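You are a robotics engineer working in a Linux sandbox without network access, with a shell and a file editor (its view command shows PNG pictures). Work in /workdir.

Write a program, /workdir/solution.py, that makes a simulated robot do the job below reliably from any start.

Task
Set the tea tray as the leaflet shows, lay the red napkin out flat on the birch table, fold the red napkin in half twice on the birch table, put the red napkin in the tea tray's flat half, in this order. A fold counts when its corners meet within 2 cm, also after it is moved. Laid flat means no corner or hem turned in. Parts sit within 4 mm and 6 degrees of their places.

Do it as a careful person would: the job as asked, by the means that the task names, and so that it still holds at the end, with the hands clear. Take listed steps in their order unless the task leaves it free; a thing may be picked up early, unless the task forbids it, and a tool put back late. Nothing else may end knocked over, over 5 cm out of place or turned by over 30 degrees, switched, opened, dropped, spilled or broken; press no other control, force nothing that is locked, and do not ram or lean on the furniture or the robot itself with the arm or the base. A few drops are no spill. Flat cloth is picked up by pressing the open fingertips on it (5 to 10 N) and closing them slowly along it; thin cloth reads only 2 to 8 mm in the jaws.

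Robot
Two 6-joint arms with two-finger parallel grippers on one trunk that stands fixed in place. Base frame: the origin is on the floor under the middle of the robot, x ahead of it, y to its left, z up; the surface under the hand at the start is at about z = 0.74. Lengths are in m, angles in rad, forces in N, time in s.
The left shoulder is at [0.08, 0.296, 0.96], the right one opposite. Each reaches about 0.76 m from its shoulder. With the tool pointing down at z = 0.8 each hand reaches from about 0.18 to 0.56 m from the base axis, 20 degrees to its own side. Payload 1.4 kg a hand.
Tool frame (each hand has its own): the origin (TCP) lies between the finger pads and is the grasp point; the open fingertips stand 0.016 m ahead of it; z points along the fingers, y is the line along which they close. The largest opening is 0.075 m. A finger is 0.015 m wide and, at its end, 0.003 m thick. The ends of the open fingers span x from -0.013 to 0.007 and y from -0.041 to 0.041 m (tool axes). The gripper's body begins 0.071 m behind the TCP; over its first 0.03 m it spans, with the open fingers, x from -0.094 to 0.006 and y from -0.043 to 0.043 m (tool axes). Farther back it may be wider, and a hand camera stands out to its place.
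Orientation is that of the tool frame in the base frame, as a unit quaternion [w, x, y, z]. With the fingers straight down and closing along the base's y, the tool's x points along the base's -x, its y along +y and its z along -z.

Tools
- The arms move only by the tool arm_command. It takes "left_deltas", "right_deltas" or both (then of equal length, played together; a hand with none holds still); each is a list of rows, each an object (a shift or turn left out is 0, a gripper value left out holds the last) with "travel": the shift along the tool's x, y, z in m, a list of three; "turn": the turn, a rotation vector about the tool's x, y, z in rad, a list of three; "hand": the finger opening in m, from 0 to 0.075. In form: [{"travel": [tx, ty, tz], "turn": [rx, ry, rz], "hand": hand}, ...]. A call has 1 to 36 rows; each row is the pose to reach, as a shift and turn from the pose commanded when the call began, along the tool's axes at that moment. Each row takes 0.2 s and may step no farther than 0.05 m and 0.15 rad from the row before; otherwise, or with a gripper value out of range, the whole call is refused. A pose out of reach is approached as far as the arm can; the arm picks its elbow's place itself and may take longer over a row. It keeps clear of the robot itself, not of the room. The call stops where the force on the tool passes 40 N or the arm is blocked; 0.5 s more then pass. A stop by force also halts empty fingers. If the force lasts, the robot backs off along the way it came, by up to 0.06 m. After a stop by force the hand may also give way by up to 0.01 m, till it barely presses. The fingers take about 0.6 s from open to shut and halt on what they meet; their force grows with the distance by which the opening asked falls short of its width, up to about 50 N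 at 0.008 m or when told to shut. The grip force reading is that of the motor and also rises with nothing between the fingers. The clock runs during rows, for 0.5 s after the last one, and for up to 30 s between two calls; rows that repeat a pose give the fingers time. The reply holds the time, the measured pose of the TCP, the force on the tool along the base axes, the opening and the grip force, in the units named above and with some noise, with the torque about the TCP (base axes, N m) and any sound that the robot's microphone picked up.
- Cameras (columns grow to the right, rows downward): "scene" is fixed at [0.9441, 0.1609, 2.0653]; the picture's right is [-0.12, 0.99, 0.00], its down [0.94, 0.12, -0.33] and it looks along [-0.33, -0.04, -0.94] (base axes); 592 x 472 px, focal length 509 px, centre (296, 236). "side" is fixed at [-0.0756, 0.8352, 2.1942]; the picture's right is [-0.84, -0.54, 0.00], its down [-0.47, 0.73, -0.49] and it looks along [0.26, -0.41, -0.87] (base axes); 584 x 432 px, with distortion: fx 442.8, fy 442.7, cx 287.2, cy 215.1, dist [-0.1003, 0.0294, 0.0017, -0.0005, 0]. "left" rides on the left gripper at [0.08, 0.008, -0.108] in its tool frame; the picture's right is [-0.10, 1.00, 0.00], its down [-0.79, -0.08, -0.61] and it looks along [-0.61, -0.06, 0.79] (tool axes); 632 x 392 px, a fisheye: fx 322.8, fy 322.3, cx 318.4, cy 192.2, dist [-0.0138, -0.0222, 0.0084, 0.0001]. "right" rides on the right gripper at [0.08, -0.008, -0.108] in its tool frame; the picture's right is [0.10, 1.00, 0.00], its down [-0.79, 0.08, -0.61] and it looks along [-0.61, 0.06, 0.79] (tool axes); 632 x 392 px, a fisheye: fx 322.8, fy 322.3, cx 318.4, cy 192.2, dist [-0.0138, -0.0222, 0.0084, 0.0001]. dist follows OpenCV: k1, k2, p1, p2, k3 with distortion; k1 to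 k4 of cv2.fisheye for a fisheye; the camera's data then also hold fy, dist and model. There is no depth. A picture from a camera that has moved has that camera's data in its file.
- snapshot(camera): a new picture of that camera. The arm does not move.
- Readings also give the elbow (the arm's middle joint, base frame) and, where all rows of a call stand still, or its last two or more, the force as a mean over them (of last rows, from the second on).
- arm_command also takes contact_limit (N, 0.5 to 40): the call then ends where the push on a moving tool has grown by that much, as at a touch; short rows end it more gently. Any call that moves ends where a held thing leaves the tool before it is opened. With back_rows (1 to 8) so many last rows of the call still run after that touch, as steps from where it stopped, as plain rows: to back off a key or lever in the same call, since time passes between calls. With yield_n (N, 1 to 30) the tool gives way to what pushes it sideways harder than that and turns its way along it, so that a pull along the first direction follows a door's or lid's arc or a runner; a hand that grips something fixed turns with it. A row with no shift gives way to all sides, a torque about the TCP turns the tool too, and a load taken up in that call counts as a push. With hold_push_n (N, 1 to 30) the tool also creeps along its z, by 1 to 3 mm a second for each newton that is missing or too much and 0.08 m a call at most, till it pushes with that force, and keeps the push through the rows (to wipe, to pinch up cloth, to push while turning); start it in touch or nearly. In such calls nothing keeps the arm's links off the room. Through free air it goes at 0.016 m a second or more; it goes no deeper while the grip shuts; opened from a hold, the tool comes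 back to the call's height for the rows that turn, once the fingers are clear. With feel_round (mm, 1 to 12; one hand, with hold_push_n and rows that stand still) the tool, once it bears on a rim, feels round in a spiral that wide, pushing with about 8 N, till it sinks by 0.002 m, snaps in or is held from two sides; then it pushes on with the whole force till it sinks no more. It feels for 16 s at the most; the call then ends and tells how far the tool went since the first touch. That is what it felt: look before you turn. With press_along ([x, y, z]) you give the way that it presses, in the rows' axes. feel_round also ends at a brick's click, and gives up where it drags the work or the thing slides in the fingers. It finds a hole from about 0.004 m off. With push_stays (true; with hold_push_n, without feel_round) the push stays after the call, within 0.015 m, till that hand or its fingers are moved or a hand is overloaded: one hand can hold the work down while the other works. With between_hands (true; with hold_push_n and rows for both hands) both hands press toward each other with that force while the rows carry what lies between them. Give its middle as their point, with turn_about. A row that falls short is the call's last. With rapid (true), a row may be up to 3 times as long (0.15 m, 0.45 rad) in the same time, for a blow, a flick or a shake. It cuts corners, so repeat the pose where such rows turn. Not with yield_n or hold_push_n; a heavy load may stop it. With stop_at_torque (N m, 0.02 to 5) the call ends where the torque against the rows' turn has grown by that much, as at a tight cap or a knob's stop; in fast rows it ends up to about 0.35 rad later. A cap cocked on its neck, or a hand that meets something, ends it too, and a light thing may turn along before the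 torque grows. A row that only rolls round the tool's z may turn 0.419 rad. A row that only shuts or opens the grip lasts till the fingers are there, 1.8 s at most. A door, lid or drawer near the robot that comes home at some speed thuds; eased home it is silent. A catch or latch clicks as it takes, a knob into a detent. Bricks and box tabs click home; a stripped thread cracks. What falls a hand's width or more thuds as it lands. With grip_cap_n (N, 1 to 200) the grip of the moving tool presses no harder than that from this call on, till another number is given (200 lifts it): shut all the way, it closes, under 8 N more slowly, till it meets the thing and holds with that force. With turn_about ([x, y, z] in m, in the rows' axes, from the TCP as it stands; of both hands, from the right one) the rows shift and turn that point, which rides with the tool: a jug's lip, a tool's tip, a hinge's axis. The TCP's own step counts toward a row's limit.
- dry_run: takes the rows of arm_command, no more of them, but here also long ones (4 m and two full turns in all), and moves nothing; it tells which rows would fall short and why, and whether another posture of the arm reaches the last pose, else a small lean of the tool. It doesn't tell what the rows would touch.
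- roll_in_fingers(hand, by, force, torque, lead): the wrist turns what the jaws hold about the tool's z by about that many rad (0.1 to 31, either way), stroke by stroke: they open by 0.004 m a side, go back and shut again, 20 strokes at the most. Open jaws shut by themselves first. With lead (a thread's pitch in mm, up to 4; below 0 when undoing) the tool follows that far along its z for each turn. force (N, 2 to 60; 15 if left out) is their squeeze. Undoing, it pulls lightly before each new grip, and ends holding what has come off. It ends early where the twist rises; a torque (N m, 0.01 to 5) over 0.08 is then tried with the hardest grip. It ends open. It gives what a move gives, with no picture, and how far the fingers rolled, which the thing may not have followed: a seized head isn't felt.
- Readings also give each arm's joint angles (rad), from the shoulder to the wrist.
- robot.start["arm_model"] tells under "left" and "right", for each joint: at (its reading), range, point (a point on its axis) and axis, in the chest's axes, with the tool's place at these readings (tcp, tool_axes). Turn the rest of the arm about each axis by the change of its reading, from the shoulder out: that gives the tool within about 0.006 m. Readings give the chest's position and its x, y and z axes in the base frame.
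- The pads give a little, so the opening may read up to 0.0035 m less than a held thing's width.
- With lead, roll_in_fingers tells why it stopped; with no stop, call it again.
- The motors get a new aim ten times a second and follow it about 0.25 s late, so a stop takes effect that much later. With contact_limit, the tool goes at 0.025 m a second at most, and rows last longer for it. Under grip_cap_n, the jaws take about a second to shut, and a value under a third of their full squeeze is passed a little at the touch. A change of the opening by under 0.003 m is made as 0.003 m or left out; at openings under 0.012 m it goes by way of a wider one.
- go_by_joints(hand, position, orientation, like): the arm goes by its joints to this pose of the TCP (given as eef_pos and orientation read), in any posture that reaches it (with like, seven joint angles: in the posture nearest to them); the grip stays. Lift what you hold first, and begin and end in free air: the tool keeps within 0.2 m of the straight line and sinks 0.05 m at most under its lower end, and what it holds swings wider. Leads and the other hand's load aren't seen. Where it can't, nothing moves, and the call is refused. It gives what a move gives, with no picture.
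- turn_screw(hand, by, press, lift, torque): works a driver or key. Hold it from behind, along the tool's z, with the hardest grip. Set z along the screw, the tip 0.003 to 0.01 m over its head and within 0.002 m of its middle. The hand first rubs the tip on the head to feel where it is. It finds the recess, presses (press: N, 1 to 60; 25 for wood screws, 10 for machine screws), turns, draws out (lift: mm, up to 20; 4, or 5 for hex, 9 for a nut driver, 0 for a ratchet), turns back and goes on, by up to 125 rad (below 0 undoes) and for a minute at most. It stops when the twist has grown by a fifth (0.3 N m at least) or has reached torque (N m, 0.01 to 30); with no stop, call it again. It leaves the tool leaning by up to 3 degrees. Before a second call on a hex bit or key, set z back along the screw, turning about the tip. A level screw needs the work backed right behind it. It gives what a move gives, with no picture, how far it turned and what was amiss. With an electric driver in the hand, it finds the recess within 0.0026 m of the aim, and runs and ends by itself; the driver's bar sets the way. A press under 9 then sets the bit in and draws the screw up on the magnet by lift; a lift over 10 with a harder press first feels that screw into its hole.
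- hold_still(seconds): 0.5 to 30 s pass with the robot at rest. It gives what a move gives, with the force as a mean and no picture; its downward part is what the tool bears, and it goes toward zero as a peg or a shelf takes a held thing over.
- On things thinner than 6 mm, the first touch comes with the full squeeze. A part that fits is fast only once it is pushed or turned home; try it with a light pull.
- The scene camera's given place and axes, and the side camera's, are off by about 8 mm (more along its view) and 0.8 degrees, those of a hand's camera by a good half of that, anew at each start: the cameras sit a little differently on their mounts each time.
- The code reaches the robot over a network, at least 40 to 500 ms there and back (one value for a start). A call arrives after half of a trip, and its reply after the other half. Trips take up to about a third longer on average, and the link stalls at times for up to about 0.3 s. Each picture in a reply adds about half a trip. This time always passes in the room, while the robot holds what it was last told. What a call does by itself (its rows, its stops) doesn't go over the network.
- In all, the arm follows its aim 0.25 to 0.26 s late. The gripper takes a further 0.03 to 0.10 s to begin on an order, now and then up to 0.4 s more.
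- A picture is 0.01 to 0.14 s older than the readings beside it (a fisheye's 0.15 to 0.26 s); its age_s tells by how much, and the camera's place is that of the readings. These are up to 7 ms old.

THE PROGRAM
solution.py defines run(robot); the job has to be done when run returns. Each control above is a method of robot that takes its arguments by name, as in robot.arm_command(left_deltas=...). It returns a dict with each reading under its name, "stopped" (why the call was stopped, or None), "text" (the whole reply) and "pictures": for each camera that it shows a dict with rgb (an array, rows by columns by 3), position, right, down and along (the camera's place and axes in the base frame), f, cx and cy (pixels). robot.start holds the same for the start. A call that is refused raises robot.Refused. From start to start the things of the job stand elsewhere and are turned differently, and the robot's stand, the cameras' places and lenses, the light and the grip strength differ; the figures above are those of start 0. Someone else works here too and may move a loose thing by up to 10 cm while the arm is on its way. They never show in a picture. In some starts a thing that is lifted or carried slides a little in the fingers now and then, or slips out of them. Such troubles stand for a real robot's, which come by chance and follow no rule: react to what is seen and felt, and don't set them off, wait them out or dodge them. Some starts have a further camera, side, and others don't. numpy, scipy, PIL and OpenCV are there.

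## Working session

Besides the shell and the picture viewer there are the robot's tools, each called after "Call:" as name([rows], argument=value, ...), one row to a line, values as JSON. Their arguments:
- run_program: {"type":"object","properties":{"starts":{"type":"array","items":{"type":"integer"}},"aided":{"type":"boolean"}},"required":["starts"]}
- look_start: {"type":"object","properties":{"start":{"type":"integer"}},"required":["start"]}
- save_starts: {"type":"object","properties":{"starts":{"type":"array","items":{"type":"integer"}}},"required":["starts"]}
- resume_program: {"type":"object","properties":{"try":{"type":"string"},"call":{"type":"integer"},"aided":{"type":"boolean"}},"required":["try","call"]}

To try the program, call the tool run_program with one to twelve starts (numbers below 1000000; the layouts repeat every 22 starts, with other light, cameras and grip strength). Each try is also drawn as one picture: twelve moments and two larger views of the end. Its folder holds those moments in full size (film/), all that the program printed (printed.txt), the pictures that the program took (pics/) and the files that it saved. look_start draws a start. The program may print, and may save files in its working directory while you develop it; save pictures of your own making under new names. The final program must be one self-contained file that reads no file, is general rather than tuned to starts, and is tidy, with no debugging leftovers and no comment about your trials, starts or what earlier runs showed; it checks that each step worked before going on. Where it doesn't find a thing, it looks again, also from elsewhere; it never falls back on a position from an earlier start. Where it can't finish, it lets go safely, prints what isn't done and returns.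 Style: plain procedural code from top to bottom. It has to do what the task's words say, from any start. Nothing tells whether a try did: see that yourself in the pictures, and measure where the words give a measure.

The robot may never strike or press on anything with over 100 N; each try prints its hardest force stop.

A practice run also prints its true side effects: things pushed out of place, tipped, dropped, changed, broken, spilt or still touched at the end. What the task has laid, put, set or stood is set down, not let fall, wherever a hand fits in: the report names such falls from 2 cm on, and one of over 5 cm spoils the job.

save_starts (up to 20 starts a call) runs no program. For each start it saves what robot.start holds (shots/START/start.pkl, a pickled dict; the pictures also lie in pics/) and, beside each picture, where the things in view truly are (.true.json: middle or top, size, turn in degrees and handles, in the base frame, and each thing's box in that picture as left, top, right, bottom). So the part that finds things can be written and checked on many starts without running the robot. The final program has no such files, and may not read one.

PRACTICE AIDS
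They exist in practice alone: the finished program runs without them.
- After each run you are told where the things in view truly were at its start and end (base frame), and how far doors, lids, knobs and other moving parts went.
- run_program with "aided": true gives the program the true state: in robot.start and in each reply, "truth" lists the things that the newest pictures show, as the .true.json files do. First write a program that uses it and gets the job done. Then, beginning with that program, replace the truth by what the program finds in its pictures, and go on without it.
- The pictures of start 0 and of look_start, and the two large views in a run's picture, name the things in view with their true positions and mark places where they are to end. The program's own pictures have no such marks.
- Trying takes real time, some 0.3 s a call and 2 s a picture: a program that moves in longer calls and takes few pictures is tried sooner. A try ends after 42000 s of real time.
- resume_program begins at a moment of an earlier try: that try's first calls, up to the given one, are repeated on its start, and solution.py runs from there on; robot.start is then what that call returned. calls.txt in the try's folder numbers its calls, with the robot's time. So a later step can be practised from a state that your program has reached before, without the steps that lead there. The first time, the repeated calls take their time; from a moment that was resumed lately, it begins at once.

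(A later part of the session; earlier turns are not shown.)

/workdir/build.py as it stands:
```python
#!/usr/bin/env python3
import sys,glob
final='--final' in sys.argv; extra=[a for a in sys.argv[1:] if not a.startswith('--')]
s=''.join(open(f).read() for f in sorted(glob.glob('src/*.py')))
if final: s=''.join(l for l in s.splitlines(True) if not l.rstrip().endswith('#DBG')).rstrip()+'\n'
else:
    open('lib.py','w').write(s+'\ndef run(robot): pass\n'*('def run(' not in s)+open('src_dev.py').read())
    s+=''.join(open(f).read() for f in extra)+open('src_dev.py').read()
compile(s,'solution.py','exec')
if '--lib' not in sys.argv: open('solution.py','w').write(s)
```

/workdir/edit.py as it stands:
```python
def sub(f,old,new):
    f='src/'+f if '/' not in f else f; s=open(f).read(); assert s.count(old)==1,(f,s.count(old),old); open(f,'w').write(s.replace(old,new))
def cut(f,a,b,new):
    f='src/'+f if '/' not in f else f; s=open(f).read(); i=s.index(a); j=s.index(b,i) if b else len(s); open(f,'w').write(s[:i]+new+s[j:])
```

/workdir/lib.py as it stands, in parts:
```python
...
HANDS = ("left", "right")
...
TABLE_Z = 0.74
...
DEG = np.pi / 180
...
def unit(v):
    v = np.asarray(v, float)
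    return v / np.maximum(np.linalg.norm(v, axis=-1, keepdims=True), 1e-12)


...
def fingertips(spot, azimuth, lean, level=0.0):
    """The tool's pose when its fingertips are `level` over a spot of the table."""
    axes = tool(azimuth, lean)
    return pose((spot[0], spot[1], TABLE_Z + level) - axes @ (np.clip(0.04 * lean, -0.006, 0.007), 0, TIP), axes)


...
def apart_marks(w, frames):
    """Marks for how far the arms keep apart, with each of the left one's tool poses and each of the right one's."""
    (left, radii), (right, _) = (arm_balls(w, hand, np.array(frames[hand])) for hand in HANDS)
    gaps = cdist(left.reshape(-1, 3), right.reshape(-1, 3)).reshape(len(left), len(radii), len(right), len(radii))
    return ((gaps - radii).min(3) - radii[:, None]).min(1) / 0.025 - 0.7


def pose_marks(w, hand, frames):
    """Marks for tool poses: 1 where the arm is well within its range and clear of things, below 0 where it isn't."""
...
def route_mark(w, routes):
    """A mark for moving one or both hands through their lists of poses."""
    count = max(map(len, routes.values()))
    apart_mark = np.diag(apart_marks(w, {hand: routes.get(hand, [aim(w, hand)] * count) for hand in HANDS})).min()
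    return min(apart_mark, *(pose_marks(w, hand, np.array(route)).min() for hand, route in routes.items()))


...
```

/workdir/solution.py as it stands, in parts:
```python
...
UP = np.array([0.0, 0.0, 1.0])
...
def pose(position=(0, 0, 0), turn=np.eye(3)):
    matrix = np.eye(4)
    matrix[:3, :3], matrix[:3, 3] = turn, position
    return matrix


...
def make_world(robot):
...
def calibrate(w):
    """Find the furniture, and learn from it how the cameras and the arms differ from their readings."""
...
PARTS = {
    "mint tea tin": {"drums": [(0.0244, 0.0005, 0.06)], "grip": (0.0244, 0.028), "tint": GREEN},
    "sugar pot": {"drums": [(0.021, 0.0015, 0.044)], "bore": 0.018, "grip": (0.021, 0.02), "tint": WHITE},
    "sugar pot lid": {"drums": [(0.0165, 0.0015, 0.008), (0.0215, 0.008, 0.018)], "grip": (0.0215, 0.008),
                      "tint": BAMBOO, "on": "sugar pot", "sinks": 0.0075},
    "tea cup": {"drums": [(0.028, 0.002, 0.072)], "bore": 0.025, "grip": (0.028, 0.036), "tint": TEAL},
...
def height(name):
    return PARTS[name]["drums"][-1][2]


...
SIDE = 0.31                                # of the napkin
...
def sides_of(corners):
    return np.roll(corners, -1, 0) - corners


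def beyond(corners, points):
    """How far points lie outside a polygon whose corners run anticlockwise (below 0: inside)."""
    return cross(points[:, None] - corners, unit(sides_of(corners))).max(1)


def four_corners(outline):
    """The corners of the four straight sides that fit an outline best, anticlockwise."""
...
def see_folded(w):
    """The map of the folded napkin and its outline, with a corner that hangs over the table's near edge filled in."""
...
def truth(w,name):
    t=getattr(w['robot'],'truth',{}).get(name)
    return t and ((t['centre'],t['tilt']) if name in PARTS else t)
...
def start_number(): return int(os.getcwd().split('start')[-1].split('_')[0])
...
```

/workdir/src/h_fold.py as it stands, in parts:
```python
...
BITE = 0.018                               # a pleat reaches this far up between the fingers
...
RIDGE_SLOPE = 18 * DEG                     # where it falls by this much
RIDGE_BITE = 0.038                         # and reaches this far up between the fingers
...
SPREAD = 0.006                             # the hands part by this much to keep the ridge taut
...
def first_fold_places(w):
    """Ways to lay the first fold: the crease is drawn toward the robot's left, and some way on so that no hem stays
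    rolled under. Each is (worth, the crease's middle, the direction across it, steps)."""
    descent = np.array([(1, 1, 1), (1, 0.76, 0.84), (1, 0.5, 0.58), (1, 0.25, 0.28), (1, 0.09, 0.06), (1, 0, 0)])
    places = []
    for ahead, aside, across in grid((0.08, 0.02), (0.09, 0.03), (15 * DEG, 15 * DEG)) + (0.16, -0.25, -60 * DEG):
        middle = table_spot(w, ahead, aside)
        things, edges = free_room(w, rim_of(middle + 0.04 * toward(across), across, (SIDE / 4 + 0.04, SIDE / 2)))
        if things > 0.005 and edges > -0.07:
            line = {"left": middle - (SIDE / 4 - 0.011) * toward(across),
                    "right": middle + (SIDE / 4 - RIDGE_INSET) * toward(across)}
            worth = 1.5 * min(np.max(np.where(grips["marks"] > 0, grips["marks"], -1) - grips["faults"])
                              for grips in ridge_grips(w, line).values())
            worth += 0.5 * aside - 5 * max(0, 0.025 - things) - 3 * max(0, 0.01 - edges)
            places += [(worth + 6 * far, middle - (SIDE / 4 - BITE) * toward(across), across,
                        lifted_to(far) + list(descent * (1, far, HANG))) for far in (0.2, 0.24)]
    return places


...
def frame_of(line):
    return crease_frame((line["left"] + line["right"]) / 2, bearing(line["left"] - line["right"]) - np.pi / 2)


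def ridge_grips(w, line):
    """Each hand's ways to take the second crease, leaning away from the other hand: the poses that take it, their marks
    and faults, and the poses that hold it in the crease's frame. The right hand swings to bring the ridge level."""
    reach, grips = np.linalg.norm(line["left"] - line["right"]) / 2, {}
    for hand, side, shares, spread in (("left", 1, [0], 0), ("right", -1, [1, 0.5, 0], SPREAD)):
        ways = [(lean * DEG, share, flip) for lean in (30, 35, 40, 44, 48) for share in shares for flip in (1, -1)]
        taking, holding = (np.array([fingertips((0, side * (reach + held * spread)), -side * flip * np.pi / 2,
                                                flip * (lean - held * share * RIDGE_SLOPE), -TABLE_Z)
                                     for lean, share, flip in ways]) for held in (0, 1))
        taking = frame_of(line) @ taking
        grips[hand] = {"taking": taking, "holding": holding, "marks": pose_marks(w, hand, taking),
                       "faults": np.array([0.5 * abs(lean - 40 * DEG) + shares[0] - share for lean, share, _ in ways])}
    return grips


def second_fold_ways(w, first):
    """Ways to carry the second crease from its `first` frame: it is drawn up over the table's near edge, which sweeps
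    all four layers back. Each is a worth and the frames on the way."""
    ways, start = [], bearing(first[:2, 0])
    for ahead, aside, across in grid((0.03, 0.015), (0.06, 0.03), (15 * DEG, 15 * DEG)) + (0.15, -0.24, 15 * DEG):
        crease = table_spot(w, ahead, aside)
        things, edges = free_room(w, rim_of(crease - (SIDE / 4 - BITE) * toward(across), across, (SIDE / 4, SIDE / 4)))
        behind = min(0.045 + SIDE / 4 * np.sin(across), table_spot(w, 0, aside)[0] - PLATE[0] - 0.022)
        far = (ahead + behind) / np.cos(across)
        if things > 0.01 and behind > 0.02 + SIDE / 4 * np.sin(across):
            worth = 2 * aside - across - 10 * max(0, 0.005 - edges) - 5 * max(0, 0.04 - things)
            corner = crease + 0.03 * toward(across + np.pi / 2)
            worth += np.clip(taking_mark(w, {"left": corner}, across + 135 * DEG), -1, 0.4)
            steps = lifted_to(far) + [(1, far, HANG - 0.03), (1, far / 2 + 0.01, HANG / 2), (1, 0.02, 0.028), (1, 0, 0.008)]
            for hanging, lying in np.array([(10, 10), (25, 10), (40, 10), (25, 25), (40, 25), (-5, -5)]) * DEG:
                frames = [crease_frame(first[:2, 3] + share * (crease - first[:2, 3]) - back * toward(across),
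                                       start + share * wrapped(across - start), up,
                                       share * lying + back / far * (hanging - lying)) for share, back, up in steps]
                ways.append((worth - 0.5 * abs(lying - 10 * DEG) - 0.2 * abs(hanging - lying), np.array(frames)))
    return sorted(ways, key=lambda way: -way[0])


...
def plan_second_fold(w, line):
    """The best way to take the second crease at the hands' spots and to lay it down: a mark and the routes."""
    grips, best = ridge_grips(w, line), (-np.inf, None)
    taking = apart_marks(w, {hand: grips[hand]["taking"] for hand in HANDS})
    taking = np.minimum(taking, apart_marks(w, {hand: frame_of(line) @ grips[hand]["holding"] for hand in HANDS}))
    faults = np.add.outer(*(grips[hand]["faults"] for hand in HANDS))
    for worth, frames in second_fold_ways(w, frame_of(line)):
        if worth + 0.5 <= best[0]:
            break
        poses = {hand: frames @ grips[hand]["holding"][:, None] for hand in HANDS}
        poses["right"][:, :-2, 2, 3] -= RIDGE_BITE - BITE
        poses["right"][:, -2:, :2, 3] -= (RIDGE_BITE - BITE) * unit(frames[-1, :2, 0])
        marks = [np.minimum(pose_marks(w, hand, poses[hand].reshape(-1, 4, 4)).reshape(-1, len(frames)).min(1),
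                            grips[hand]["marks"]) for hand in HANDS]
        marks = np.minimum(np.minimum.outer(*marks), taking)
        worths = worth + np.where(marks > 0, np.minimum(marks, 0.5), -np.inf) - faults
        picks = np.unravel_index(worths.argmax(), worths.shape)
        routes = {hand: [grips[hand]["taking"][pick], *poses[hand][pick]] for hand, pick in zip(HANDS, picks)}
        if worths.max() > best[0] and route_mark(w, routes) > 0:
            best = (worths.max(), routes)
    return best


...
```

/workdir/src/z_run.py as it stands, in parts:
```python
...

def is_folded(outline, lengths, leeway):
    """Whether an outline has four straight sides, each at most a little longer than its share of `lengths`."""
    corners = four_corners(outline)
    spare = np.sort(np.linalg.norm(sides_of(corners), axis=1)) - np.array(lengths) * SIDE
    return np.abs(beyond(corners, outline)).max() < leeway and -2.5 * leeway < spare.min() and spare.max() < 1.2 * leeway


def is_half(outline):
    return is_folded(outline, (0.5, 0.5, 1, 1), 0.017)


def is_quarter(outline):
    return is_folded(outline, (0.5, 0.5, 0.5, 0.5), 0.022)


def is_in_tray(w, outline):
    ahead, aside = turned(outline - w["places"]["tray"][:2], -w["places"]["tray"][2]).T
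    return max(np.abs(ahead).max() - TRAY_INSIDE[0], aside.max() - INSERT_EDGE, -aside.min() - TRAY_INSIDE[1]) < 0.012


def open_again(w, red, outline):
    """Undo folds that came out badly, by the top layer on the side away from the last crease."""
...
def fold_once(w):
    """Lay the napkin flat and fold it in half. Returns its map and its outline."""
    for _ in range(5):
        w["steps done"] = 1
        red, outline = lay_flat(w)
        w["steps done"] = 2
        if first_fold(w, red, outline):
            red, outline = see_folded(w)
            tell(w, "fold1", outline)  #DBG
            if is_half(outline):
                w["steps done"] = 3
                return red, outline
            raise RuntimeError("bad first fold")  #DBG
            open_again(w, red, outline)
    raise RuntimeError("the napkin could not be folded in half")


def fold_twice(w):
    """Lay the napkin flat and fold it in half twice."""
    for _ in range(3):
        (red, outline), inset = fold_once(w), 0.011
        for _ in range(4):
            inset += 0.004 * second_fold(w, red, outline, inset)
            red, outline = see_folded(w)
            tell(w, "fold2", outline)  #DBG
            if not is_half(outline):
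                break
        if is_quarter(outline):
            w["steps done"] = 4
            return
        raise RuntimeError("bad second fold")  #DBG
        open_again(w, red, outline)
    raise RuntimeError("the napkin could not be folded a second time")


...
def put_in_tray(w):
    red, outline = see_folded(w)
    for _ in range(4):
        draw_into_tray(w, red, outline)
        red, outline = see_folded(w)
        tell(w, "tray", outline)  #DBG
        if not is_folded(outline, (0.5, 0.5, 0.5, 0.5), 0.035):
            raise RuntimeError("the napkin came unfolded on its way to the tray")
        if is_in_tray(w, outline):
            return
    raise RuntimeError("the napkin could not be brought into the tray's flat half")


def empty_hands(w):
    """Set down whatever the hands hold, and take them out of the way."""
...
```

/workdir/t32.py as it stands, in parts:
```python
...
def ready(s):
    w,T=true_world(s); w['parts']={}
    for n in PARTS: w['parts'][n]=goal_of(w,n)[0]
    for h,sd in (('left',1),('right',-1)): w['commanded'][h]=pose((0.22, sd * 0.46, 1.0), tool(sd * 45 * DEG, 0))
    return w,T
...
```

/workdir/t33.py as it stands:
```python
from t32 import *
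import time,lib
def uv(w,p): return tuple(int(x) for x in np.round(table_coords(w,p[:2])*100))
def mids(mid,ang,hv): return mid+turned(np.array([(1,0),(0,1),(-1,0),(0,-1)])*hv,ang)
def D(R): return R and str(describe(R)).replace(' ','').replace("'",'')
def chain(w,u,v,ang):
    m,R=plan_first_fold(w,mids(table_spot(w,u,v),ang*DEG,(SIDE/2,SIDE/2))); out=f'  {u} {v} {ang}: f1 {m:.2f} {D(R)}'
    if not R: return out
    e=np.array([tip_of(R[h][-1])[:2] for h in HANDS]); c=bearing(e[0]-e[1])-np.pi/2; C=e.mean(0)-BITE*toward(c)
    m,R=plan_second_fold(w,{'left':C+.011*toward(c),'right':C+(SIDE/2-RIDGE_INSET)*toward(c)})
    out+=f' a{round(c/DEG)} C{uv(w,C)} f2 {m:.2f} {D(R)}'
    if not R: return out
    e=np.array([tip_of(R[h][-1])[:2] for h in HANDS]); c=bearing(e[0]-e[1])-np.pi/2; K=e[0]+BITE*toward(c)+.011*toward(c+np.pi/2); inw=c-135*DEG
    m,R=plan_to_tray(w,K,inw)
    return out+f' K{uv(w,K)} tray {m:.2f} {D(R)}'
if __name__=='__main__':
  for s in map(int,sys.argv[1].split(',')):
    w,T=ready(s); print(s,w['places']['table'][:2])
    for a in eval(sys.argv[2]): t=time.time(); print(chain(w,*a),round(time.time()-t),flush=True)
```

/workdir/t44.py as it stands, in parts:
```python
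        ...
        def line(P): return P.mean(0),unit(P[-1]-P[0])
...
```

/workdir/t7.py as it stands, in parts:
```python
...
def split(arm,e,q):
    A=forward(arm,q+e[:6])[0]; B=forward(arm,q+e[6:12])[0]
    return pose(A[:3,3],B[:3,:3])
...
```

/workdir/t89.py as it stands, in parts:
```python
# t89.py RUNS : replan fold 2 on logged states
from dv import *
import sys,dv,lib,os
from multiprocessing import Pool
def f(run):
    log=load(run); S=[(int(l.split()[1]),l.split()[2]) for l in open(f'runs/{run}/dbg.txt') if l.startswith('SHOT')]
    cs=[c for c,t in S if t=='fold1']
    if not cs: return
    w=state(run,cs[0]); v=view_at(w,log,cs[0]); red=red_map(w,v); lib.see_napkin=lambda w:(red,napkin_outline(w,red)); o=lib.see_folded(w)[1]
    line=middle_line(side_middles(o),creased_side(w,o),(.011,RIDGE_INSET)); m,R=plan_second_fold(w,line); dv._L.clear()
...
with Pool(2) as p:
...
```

```bash
cd /workdir && sed -i 's/for lean in (30, 35, 40, 44, 48) for share/for lean in (20, 25, 30, 35, 40, 44, 48) for share/' src/h_fold.py && ./build.py --lib >/dev/null; python3 t89.py 114_start298; cat > t86.py <<'E'
from t33 import *
from multiprocessing import Pool
def f(s):
    w,T=ready(s); out=f"{s} {w['places']['table'][:2]}"
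    for a in eval(sys.argv[2]): out+='\n'+chain(w,*a)
    return out
with Pool(2) as p:
    for o in p.imap(f,map(int,sys.argv[1].split(','))): print(o,flush=True)
E
time timeout 550 python3 t86.py 0,3,10,8,12,16,14,1,6,7 "[(.185,-.28,2),(.17,-.3,-6)]"
```

```text
298 [0.68 0.12] C[ 0.14 -0.27] -0.68 {l:[(-45,48),(-90,49)],r:[(-45,20),(-90,15)]}[ 0.14 -0.16]
0 [0.63 0.17]
  0.185 -0.28 2: f1 2.60 {l:[(-88,10),(-150,36)],r:[(-268,20),(12,35)]} a-60 C(18, -27) f2 0.30 {l:[(-60,44),(-90,45)],r:[(-60,35),(-90,20)]} K(17, -16) tray 0.29 {l:[(33,10),(49,42)]}
  0.17 -0.3 -6: f1 2.60 {l:[(-96,10),(-150,36)],r:[(84,20),(12,35)]} a-60 C(18, -27) f2 0.30 {l:[(-60,44),(-90,45)],r:[(-60,35),(-90,20)]} K(17, -16) tray 0.29 {l:[(33,10),(49,42)]}
3 [0.63 0.12]
  0.185 -0.28 2: f1 2.50 {l:[(-88,10),(-148,42)],r:[(-268,20),(-20,31)]} a-76 C(15, -21) f2 0.38 {l:[(-76,40),(-90,41)],r:[(-256,40),(90,24)]} K(17, -16) tray 0.33 {l:[(-147,10),(-120,30)]}
  0.17 -0.3 -6: f1 2.50 {l:[(-96,10),(-148,42)],r:[(84,20),(-20,31)]} a-76 C(15, -21) f2 0.38 {l:[(-76,40),(-90,41)],r:[(-256,40),(90,24)]} K(17, -16) tray 0.33 {l:[(-147,10),(-120,30)]}
10 [0.63 0.22]
  0.185 -0.28 2: f1 2.64 {l:[(-268,10),(9,45)],r:[(-268,10),(15,36)]} a-75 C(20, -26) f2 0.38 {l:[(-75,40),(-90,41)],r:[(-255,40),(90,24)]} K(17, -16) tray 0.29 {l:[(33,10),(45,42)]}
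  0.17 -0.3 -6: f1 2.73 {l:[(84,0),(9,45)],r:[(84,10),(15,36)]} a-75 C(20, -26) f2 0.38 {l:[(-75,40),(-90,41)],r:[(-255,40),(90,24)]} K(17, -16) tray 0.29 {l:[(33,10),(45,42)]}
8 [0.68 0.07]
  0.185 -0.28 2: f1 2.65 {l:[(-88,20),(-135,40)],r:[(-268,20),(27,38)]} a-45 C(10, -17) f2 0.17 {l:[(-45,48),(-90,49)],r:[(-45,30),(-90,16)]} K(16, -13) tray 0.33 {l:[(-147,10),(-119,16)]}
  0.17 -0.3 -6: f1 2.54 {l:[(-96,30),(-135,40)],r:[(84,20),(27,38)]} a-45 C(10, -17) f2 0.17 {l:[(-45,48),(-90,49)],r:[(-45,30),(-90,16)]} K(16, -13) tray 0.33 {l:[(-147,10),(-119,16)]}
12 [0.68 0.12]
  0.185 -0.28 2: f1 2.67 {l:[(-88,20),(-135,40)],r:[(-268,20),(27,38)]} a-45 C(10, -29) f2 0.19 {l:[(-45,48),(-90,49)],r:[(-45,30),(-90,16)]} K(16, -16) tray 0.29 {l:[(33,10),(43,42)]}
  0.17 -0.3 -6: f1 2.76 {l:[(84,20),(15,35)],r:[(84,10),(15,36)]} a-75 C(14, -12) f2 0.48 {l:[(-75,40),(-90,41)],r:[(-255,40),(90,24)]} K(17, -16) tray 0.29 {l:[(33,10),(43,42)]}
16 [0.68 0.17]
  0.185 -0.28 2: f1 3.28 {l:[(-88,0),(-135,35)],r:[(-268,0),(45,35)]} a-45 C(15, -17) f2 -0.14 {l:[(-45,48),(-90,49)],r:[(-225,25),(90,12)]} K(17, -19) tray 0.29 {l:[(33,10),(43,42)]}
  0.17 -0.3 -6: f1 3.14 {l:[(-96,10),(-135,36)],r:[(84,0),(45,35)]} a-45 C(14, -17) f2 0.02 {l:[(-45,44),(-90,45)],r:[(-225,30),(90,16)]} K(17, -16) tray 0.29 {l:[(33,10),(43,42)]}
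14 [0.68 0.22]
  0.185 -0.28 2: f1 3.11 {l:[(-88,20),(-135,40)],r:[(-268,20),(45,40)]} a-45 C(12, -29) f2 -0.61 {l:[(-45,48),(-90,49)],r:[(-45,20),(-90,15)]} K(17, -22) tray 0.29 {l:[(33,10),(45,42)]}
  0.17 -0.3 -6: f1 3.31 {l:[(84,0),(30,35)],r:[(84,10),(30,36)]} a-60 C(16, -24) f2 0.48 {l:[(-60,40),(-90,41)],r:[(-240,40),(90,24)]} K(17, -16) tray 0.29 {l:[(33,10),(45,42)]}
1 [0.73 0.12]
  0.185 -0.28 2: f1 2.83 {l:[(-88,30),(-132,39)],r:[(-268,10),(30,36)]} a-60 C(10, -13) f2 0.39 {l:[(-60,40),(-90,41)],r:[(-240,40),(90,24)]} K(16, -13) tray 0.34 {l:[(33,20),(45,33)]}
  0.17 -0.3 -6: f1 3.09 {l:[(84,20),(30,36)],r:[(84,10),(30,36)]} a-60 C(10, -13) f2 0.39 {l:[(-60,40),(-90,41)],r:[(-240,40),(90,24)]} K(16, -13) tray 0.34 {l:[(33,20),(45,33)]}
6 [0.73 0.17]
  0.185 -0.28 2: f1 3.32 {l:[(-88,20),(-135,36)],r:[(-268,10),(45,36)]} a-45 C(8, -17) f2 0.09 {l:[(-45,44),(-90,45)],r:[(-225,30),(90,16)]} K(17, -16) tray 0.27 {l:[(33,20),(45,42)]}
  0.17 -0.3 -6: f1 3.40 {l:[(84,10),(30,35)],r:[(84,10),(30,36)]} a-60 C(10, -18) f2 0.48 {l:[(-60,40),(-90,41)],r:[(-240,40),(90,24)]} K(17, -16) tray 0.27 {l:[(33,20),(45,42)]}
7 [0.78 0.07]
  0.185 -0.28 2: f1 -inf None
  0.17 -0.3 -6: f1 -inf None
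real	0m42.419s
user	1m20.633s
sys	0m0.199s
```

```bash
cd /workdir && cat > /tmp/e.py <<'E'
from edit import *
f='src/h_fold.py'
sub(f,'''            worth = 1.5 * min(np.max(np.where(grips["marks"] > 0, grips["marks"], -1) - grips["faults"])
                              for grips in ridge_grips(w, line).values())
''','''            _, _, marks, faults = ridge_grips(w, line)
            worth = 1.5 * np.max(np.where(marks > 0, marks, -1) - faults)
''')
cut(f,'def ridge_grips(','def second_fold_ways(','''def ridge_grips(w, line):
    """Each hand's ways to take the second crease, leaning away from the other; the right one then swings to bring the
    ridge level. Returns the poses that take it, those that hold it (in its frame), and each pair's mark and fault."""
    reach, taking, holding, faults = np.linalg.norm(line["left"] - line["right"]) / 2, {}, {}, []
    for hand, side, shares, spread in (("left", 1, [0], 0), ("right", -1, [1, 0.5, 0], SPREAD)):
        ways = [(lean * DEG, share, flip) for lean in (20, 25, 30, 35, 40, 44, 48) for share in shares for flip in (1, -1)]
        before, holding[hand] = (np.array([fingertips((0, side * (reach + held * spread)), -side * flip * np.pi / 2,
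                                                      flip * (lean - held * share * RIDGE_SLOPE), -TABLE_Z)
                                           for lean, share, flip in ways]) for held in (0, 1))
        taking[hand] = frame_of(line) @ before
        faults.append([0.5 * abs(lean - 40 * DEG) + shares[0] - share for lean, share, _ in ways])
    marks = [np.minimum.outer(*(pose_marks(w, hand, taking[hand]) for hand in HANDS)), apart_marks(w, taking),
             apart_marks(w, {hand: frame_of(line) @ holding[hand] for hand in HANDS})]
    return taking, holding, np.min(marks, 0), np.add.outer(*faults)


''')
cut(f,'    grips, best = ridge_grips(w, line), (-np.inf, None)','    return best\n','''    (taking, holding, grip_marks, faults), best = ridge_grips(w, line), (-np.inf, None)
    for worth, frames in second_fold_ways(w, frame_of(line)):
        if worth + 0.5 <= best[0]:
            break
        poses = {hand: frames @ holding[hand][:, None] for hand in HANDS}
        poses["right"][:, :-2, 2, 3] -= RIDGE_BITE - BITE
        poses["right"][:, -2:, :2, 3] -= (RIDGE_BITE - BITE) * unit(frames[-1, :2, 0])
        marks = [pose_marks(w, hand, poses[hand].reshape(-1, 4, 4)).reshape(-1, len(frames)).min(1) for hand in HANDS]
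        marks = np.minimum(np.minimum.outer(*marks), grip_marks)
        worths = worth + np.where(marks > 0, np.minimum(marks, 0.5), -np.inf) - faults
        picks = np.unravel_index(worths.argmax(), worths.shape)
        routes = {hand: [taking[hand][pick], *poses[hand][pick]] for hand, pick in zip(HANDS, picks)}
        if worths.max() > best[0] and route_mark(w, routes) > 0:
            best = (worths.max(), routes)
''')
E
PYTHONPATH=. python3 /tmp/e.py; ./build.py --lib >/dev/null; grep -n "    return best" src/h_fold.py; time timeout 550 python3 t86.py 0,3,10,8,12,16,14,1,6 "[(.185,-.28,2)]" | cut -c1-150;  python3 t86.py 7 "[(.175,-.265,0),(.155,-.265,0),(.135,-.24,0),(.155,-.22,0),(.16,-.245,15),(.16,-.245,-15),(.115,-.24,0)]"
```

```text
180:    return best
0 [0.63 0.17]
  0.185 -0.28 2: f1 2.21 {l:[(-88,10),(-150,36)],r:[(-268,20),(12,35)]} a-60 C(18, -27) f2 0.30 {l:[(-60,44),(-90,45)],r:[(-60,35),(-90,20)]} K(17, -1
3 [0.63 0.12]
  0.185 -0.28 2: f1 2.44 {l:[(-88,10),(-148,42)],r:[(-268,20),(-20,31)]} a-76 C(15, -21) f2 0.38 {l:[(-76,40),(-90,41)],r:[(-256,40),(90,24)]} K(17, -
10 [0.63 0.22]
  0.185 -0.28 2: f1 2.59 {l:[(-268,10),(9,45)],r:[(-268,10),(15,36)]} a-75 C(20, -26) f2 0.38 {l:[(-75,40),(-90,41)],r:[(-255,40),(90,24)]} K(17, -16)
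8 [0.68 0.07]
  0.185 -0.28 2: f1 2.10 {l:[(-88,20),(-147,39)],r:[(-268,10),(15,36)]} a-75 C(13, -15) f2 0.39 {l:[(-75,40),(-90,41)],r:[(-255,40),(90,24)]} K(16, -1
12 [0.68 0.12]
  0.185 -0.28 2: f1 2.36 {l:[(-88,10),(-132,39)],r:[(-268,10),(48,39)]} a-60 C(14, -13) f2 0.48 {l:[(-60,40),(-90,41)],r:[(-240,40),(90,24)]} K(17, -1
16 [0.68 0.17]
  0.185 -0.28 2: f1 2.83 {l:[(-88,0),(-132,35)],r:[(-268,0),(30,35)]} a-60 C(16, -15) f2 0.48 {l:[(-60,40),(-90,41)],r:[(-240,40),(90,24)]} K(17, -16)
14 [0.68 0.22]
  0.185 -0.28 2: f1 3.04 {l:[(-88,0),(-132,35)],r:[(-268,0),(30,35)]} a-60 C(16, -21) f2 0.48 {l:[(-60,40),(-90,41)],r:[(-240,40),(90,24)]} K(17, -16)
1 [0.73 0.12]
  0.185 -0.28 2: f1 2.78 {l:[(-88,30),(-132,39)],r:[(-268,10),(30,36)]} a-60 C(10, -13) f2 0.39 {l:[(-60,40),(-90,41)],r:[(-240,40),(90,24)]} K(16, -1
6 [0.73 0.17]
  0.185 -0.28 2: f1 2.99 {l:[(-268,20),(30,36)],r:[(-268,10),(30,36)]} a-60 C(10, -13) f2 0.48 {l:[(-60,40),(-90,41)],r:[(-240,40),(90,24)]} K(17, -16
7 [0.78 0.07]
  0.175 -0.265 0: f1 -inf None
  0.155 -0.265 0: f1 -0.44 {l:[(-90,40),(-135,40)],r:[(90,0),(45,35)]} a-45 C(8, -14) f2 -inf None
  0.135 -0.24 0: f1 1.54 {l:[(-90,30),(-150,35)],r:[(90,0),(30,35)]} a-60 C(8, -12) f2 -0.98 {l:[(-60,35),(-60,36)],r:[(-240,40),(-240,24)]} K(11, -12) tray -0.44 {l:[(78,20),(56,42)]}
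  0.155 -0.22 0: f1 -0.35 {l:[(-90,30),(-135,40)],r:[(90,0),(45,35)]} a-45 C(10, -11) f2 -inf None
  0.16 -0.245 15: f1 0.43 {l:[(-75,30),(-132,39)],r:[(-255,0),(30,35)]} a-60 C(10, -9) f2 -1.57 {l:[(-60,48),(-90,49)],r:[(-240,25),(90,12)]} K(16, -13) tray -inf None
  0.16 -0.245 -15: f1 -inf None
  0.115 -0.24 0: f1 0.43 {l:[(-90,30),(-132,39)],r:[(90,0),(30,35)]} a-60 C(10, -9) f2 -1.57 {l:[(-60,48),(-90,49)],r:[(-240,25),(90,12)]} K(16, -13) tray -inf None
real	0m21.348s
user	0m36.422s
sys	0m2.365s
```

```bash
cd /workdir && cat > /tmp/e.py <<'E'
from edit import *
f='src/z_run.py'
cut(f,'def is_folded(','def is_in_tray(','''def is_folded(outline, folds, short, long, bent):
    """Whether an outline is that of the napkin after so many folds: four sides, none too `short`, `long` or `bent`."""
    corners = four_corners(outline)
    spare = np.sort(np.linalg.norm(sides_of(corners), axis=1)) - np.array([0.5, 0.5, 1 / folds, 1 / folds]) * SIDE
    return -short < spare.min() and spare.max() < long and np.abs(beyond(corners, outline)).max() < bent


''')
sub(f,'''    for _ in range(5):
        w["steps done"] = 1''','''    for leeway in np.linspace(1, 1.6, 5):
        w["steps done"] = 1''')
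sub(f,'if is_half(outline):\n                w["steps','if is_folded(outline, 1, 0.0125 * leeway, 0.012 * leeway, 0.014 * leeway):\n                w["steps')
sub(f,'if not is_half(outline):','if not is_folded(outline, 1, 0.04, 0.02, 0.02):')
sub(f,'if is_quarter(outline):','if is_folded(outline, 2, 0.025, 0.02, 0.016):')
sub(f,'is_folded(outline, (0.5, 0.5, 0.5, 0.5), 0.035)','is_folded(outline, 2, 0.06, 0.04, 0.03)')
sub(f,'            raise RuntimeError("bad first fold")  #DBG\n','            print("BAD first fold")  #DBG\n')
sub(f,'        raise RuntimeError("bad second fold")  #DBG\n','        print("BAD second fold")  #DBG\n')
E
PYTHONPATH=. python3 /tmp/e.py; cat > exp/p3.py <<'E'
def begin(robot):
    w=make_world(robot); views=calibrate(w)
    for n in PARTS:
        t=robot.truth.get(n)
        if t: w['parts'][n]=pose(np.array(t['centre'])-UP*height(n)/2+np.r_[w['places']['table'][:2]-robot.truth['birch table']['top'][:2],0])
    return w
_see=see_napkin
def see_napkin(w):
    if w['robot'].t>1900: raise RuntimeError('time is up')
    return _see(w)
def run(robot):
    global DRAG
    n=start_number(); DRAG=(.012,.026)[n%2]; print('RESULT variant',DRAG)
    w=begin(robot)
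    try:
        fold_twice(w)
        if w['robot'].t<1000:
            DRAG=(.026,.012)[n%2]; print('RESULT variant',DRAG,'forced reset')
            open_again(w,*see_folded(w))
            fold_twice(w)
        put_in_tray(w)
    except RuntimeError as e: print('RESULT stopped',e); empty_hands(w)
E
./build.py exp/p3.py && python3 -m pyflakes solution.py 2>/dev/null | head
```

```text
(no output)
```

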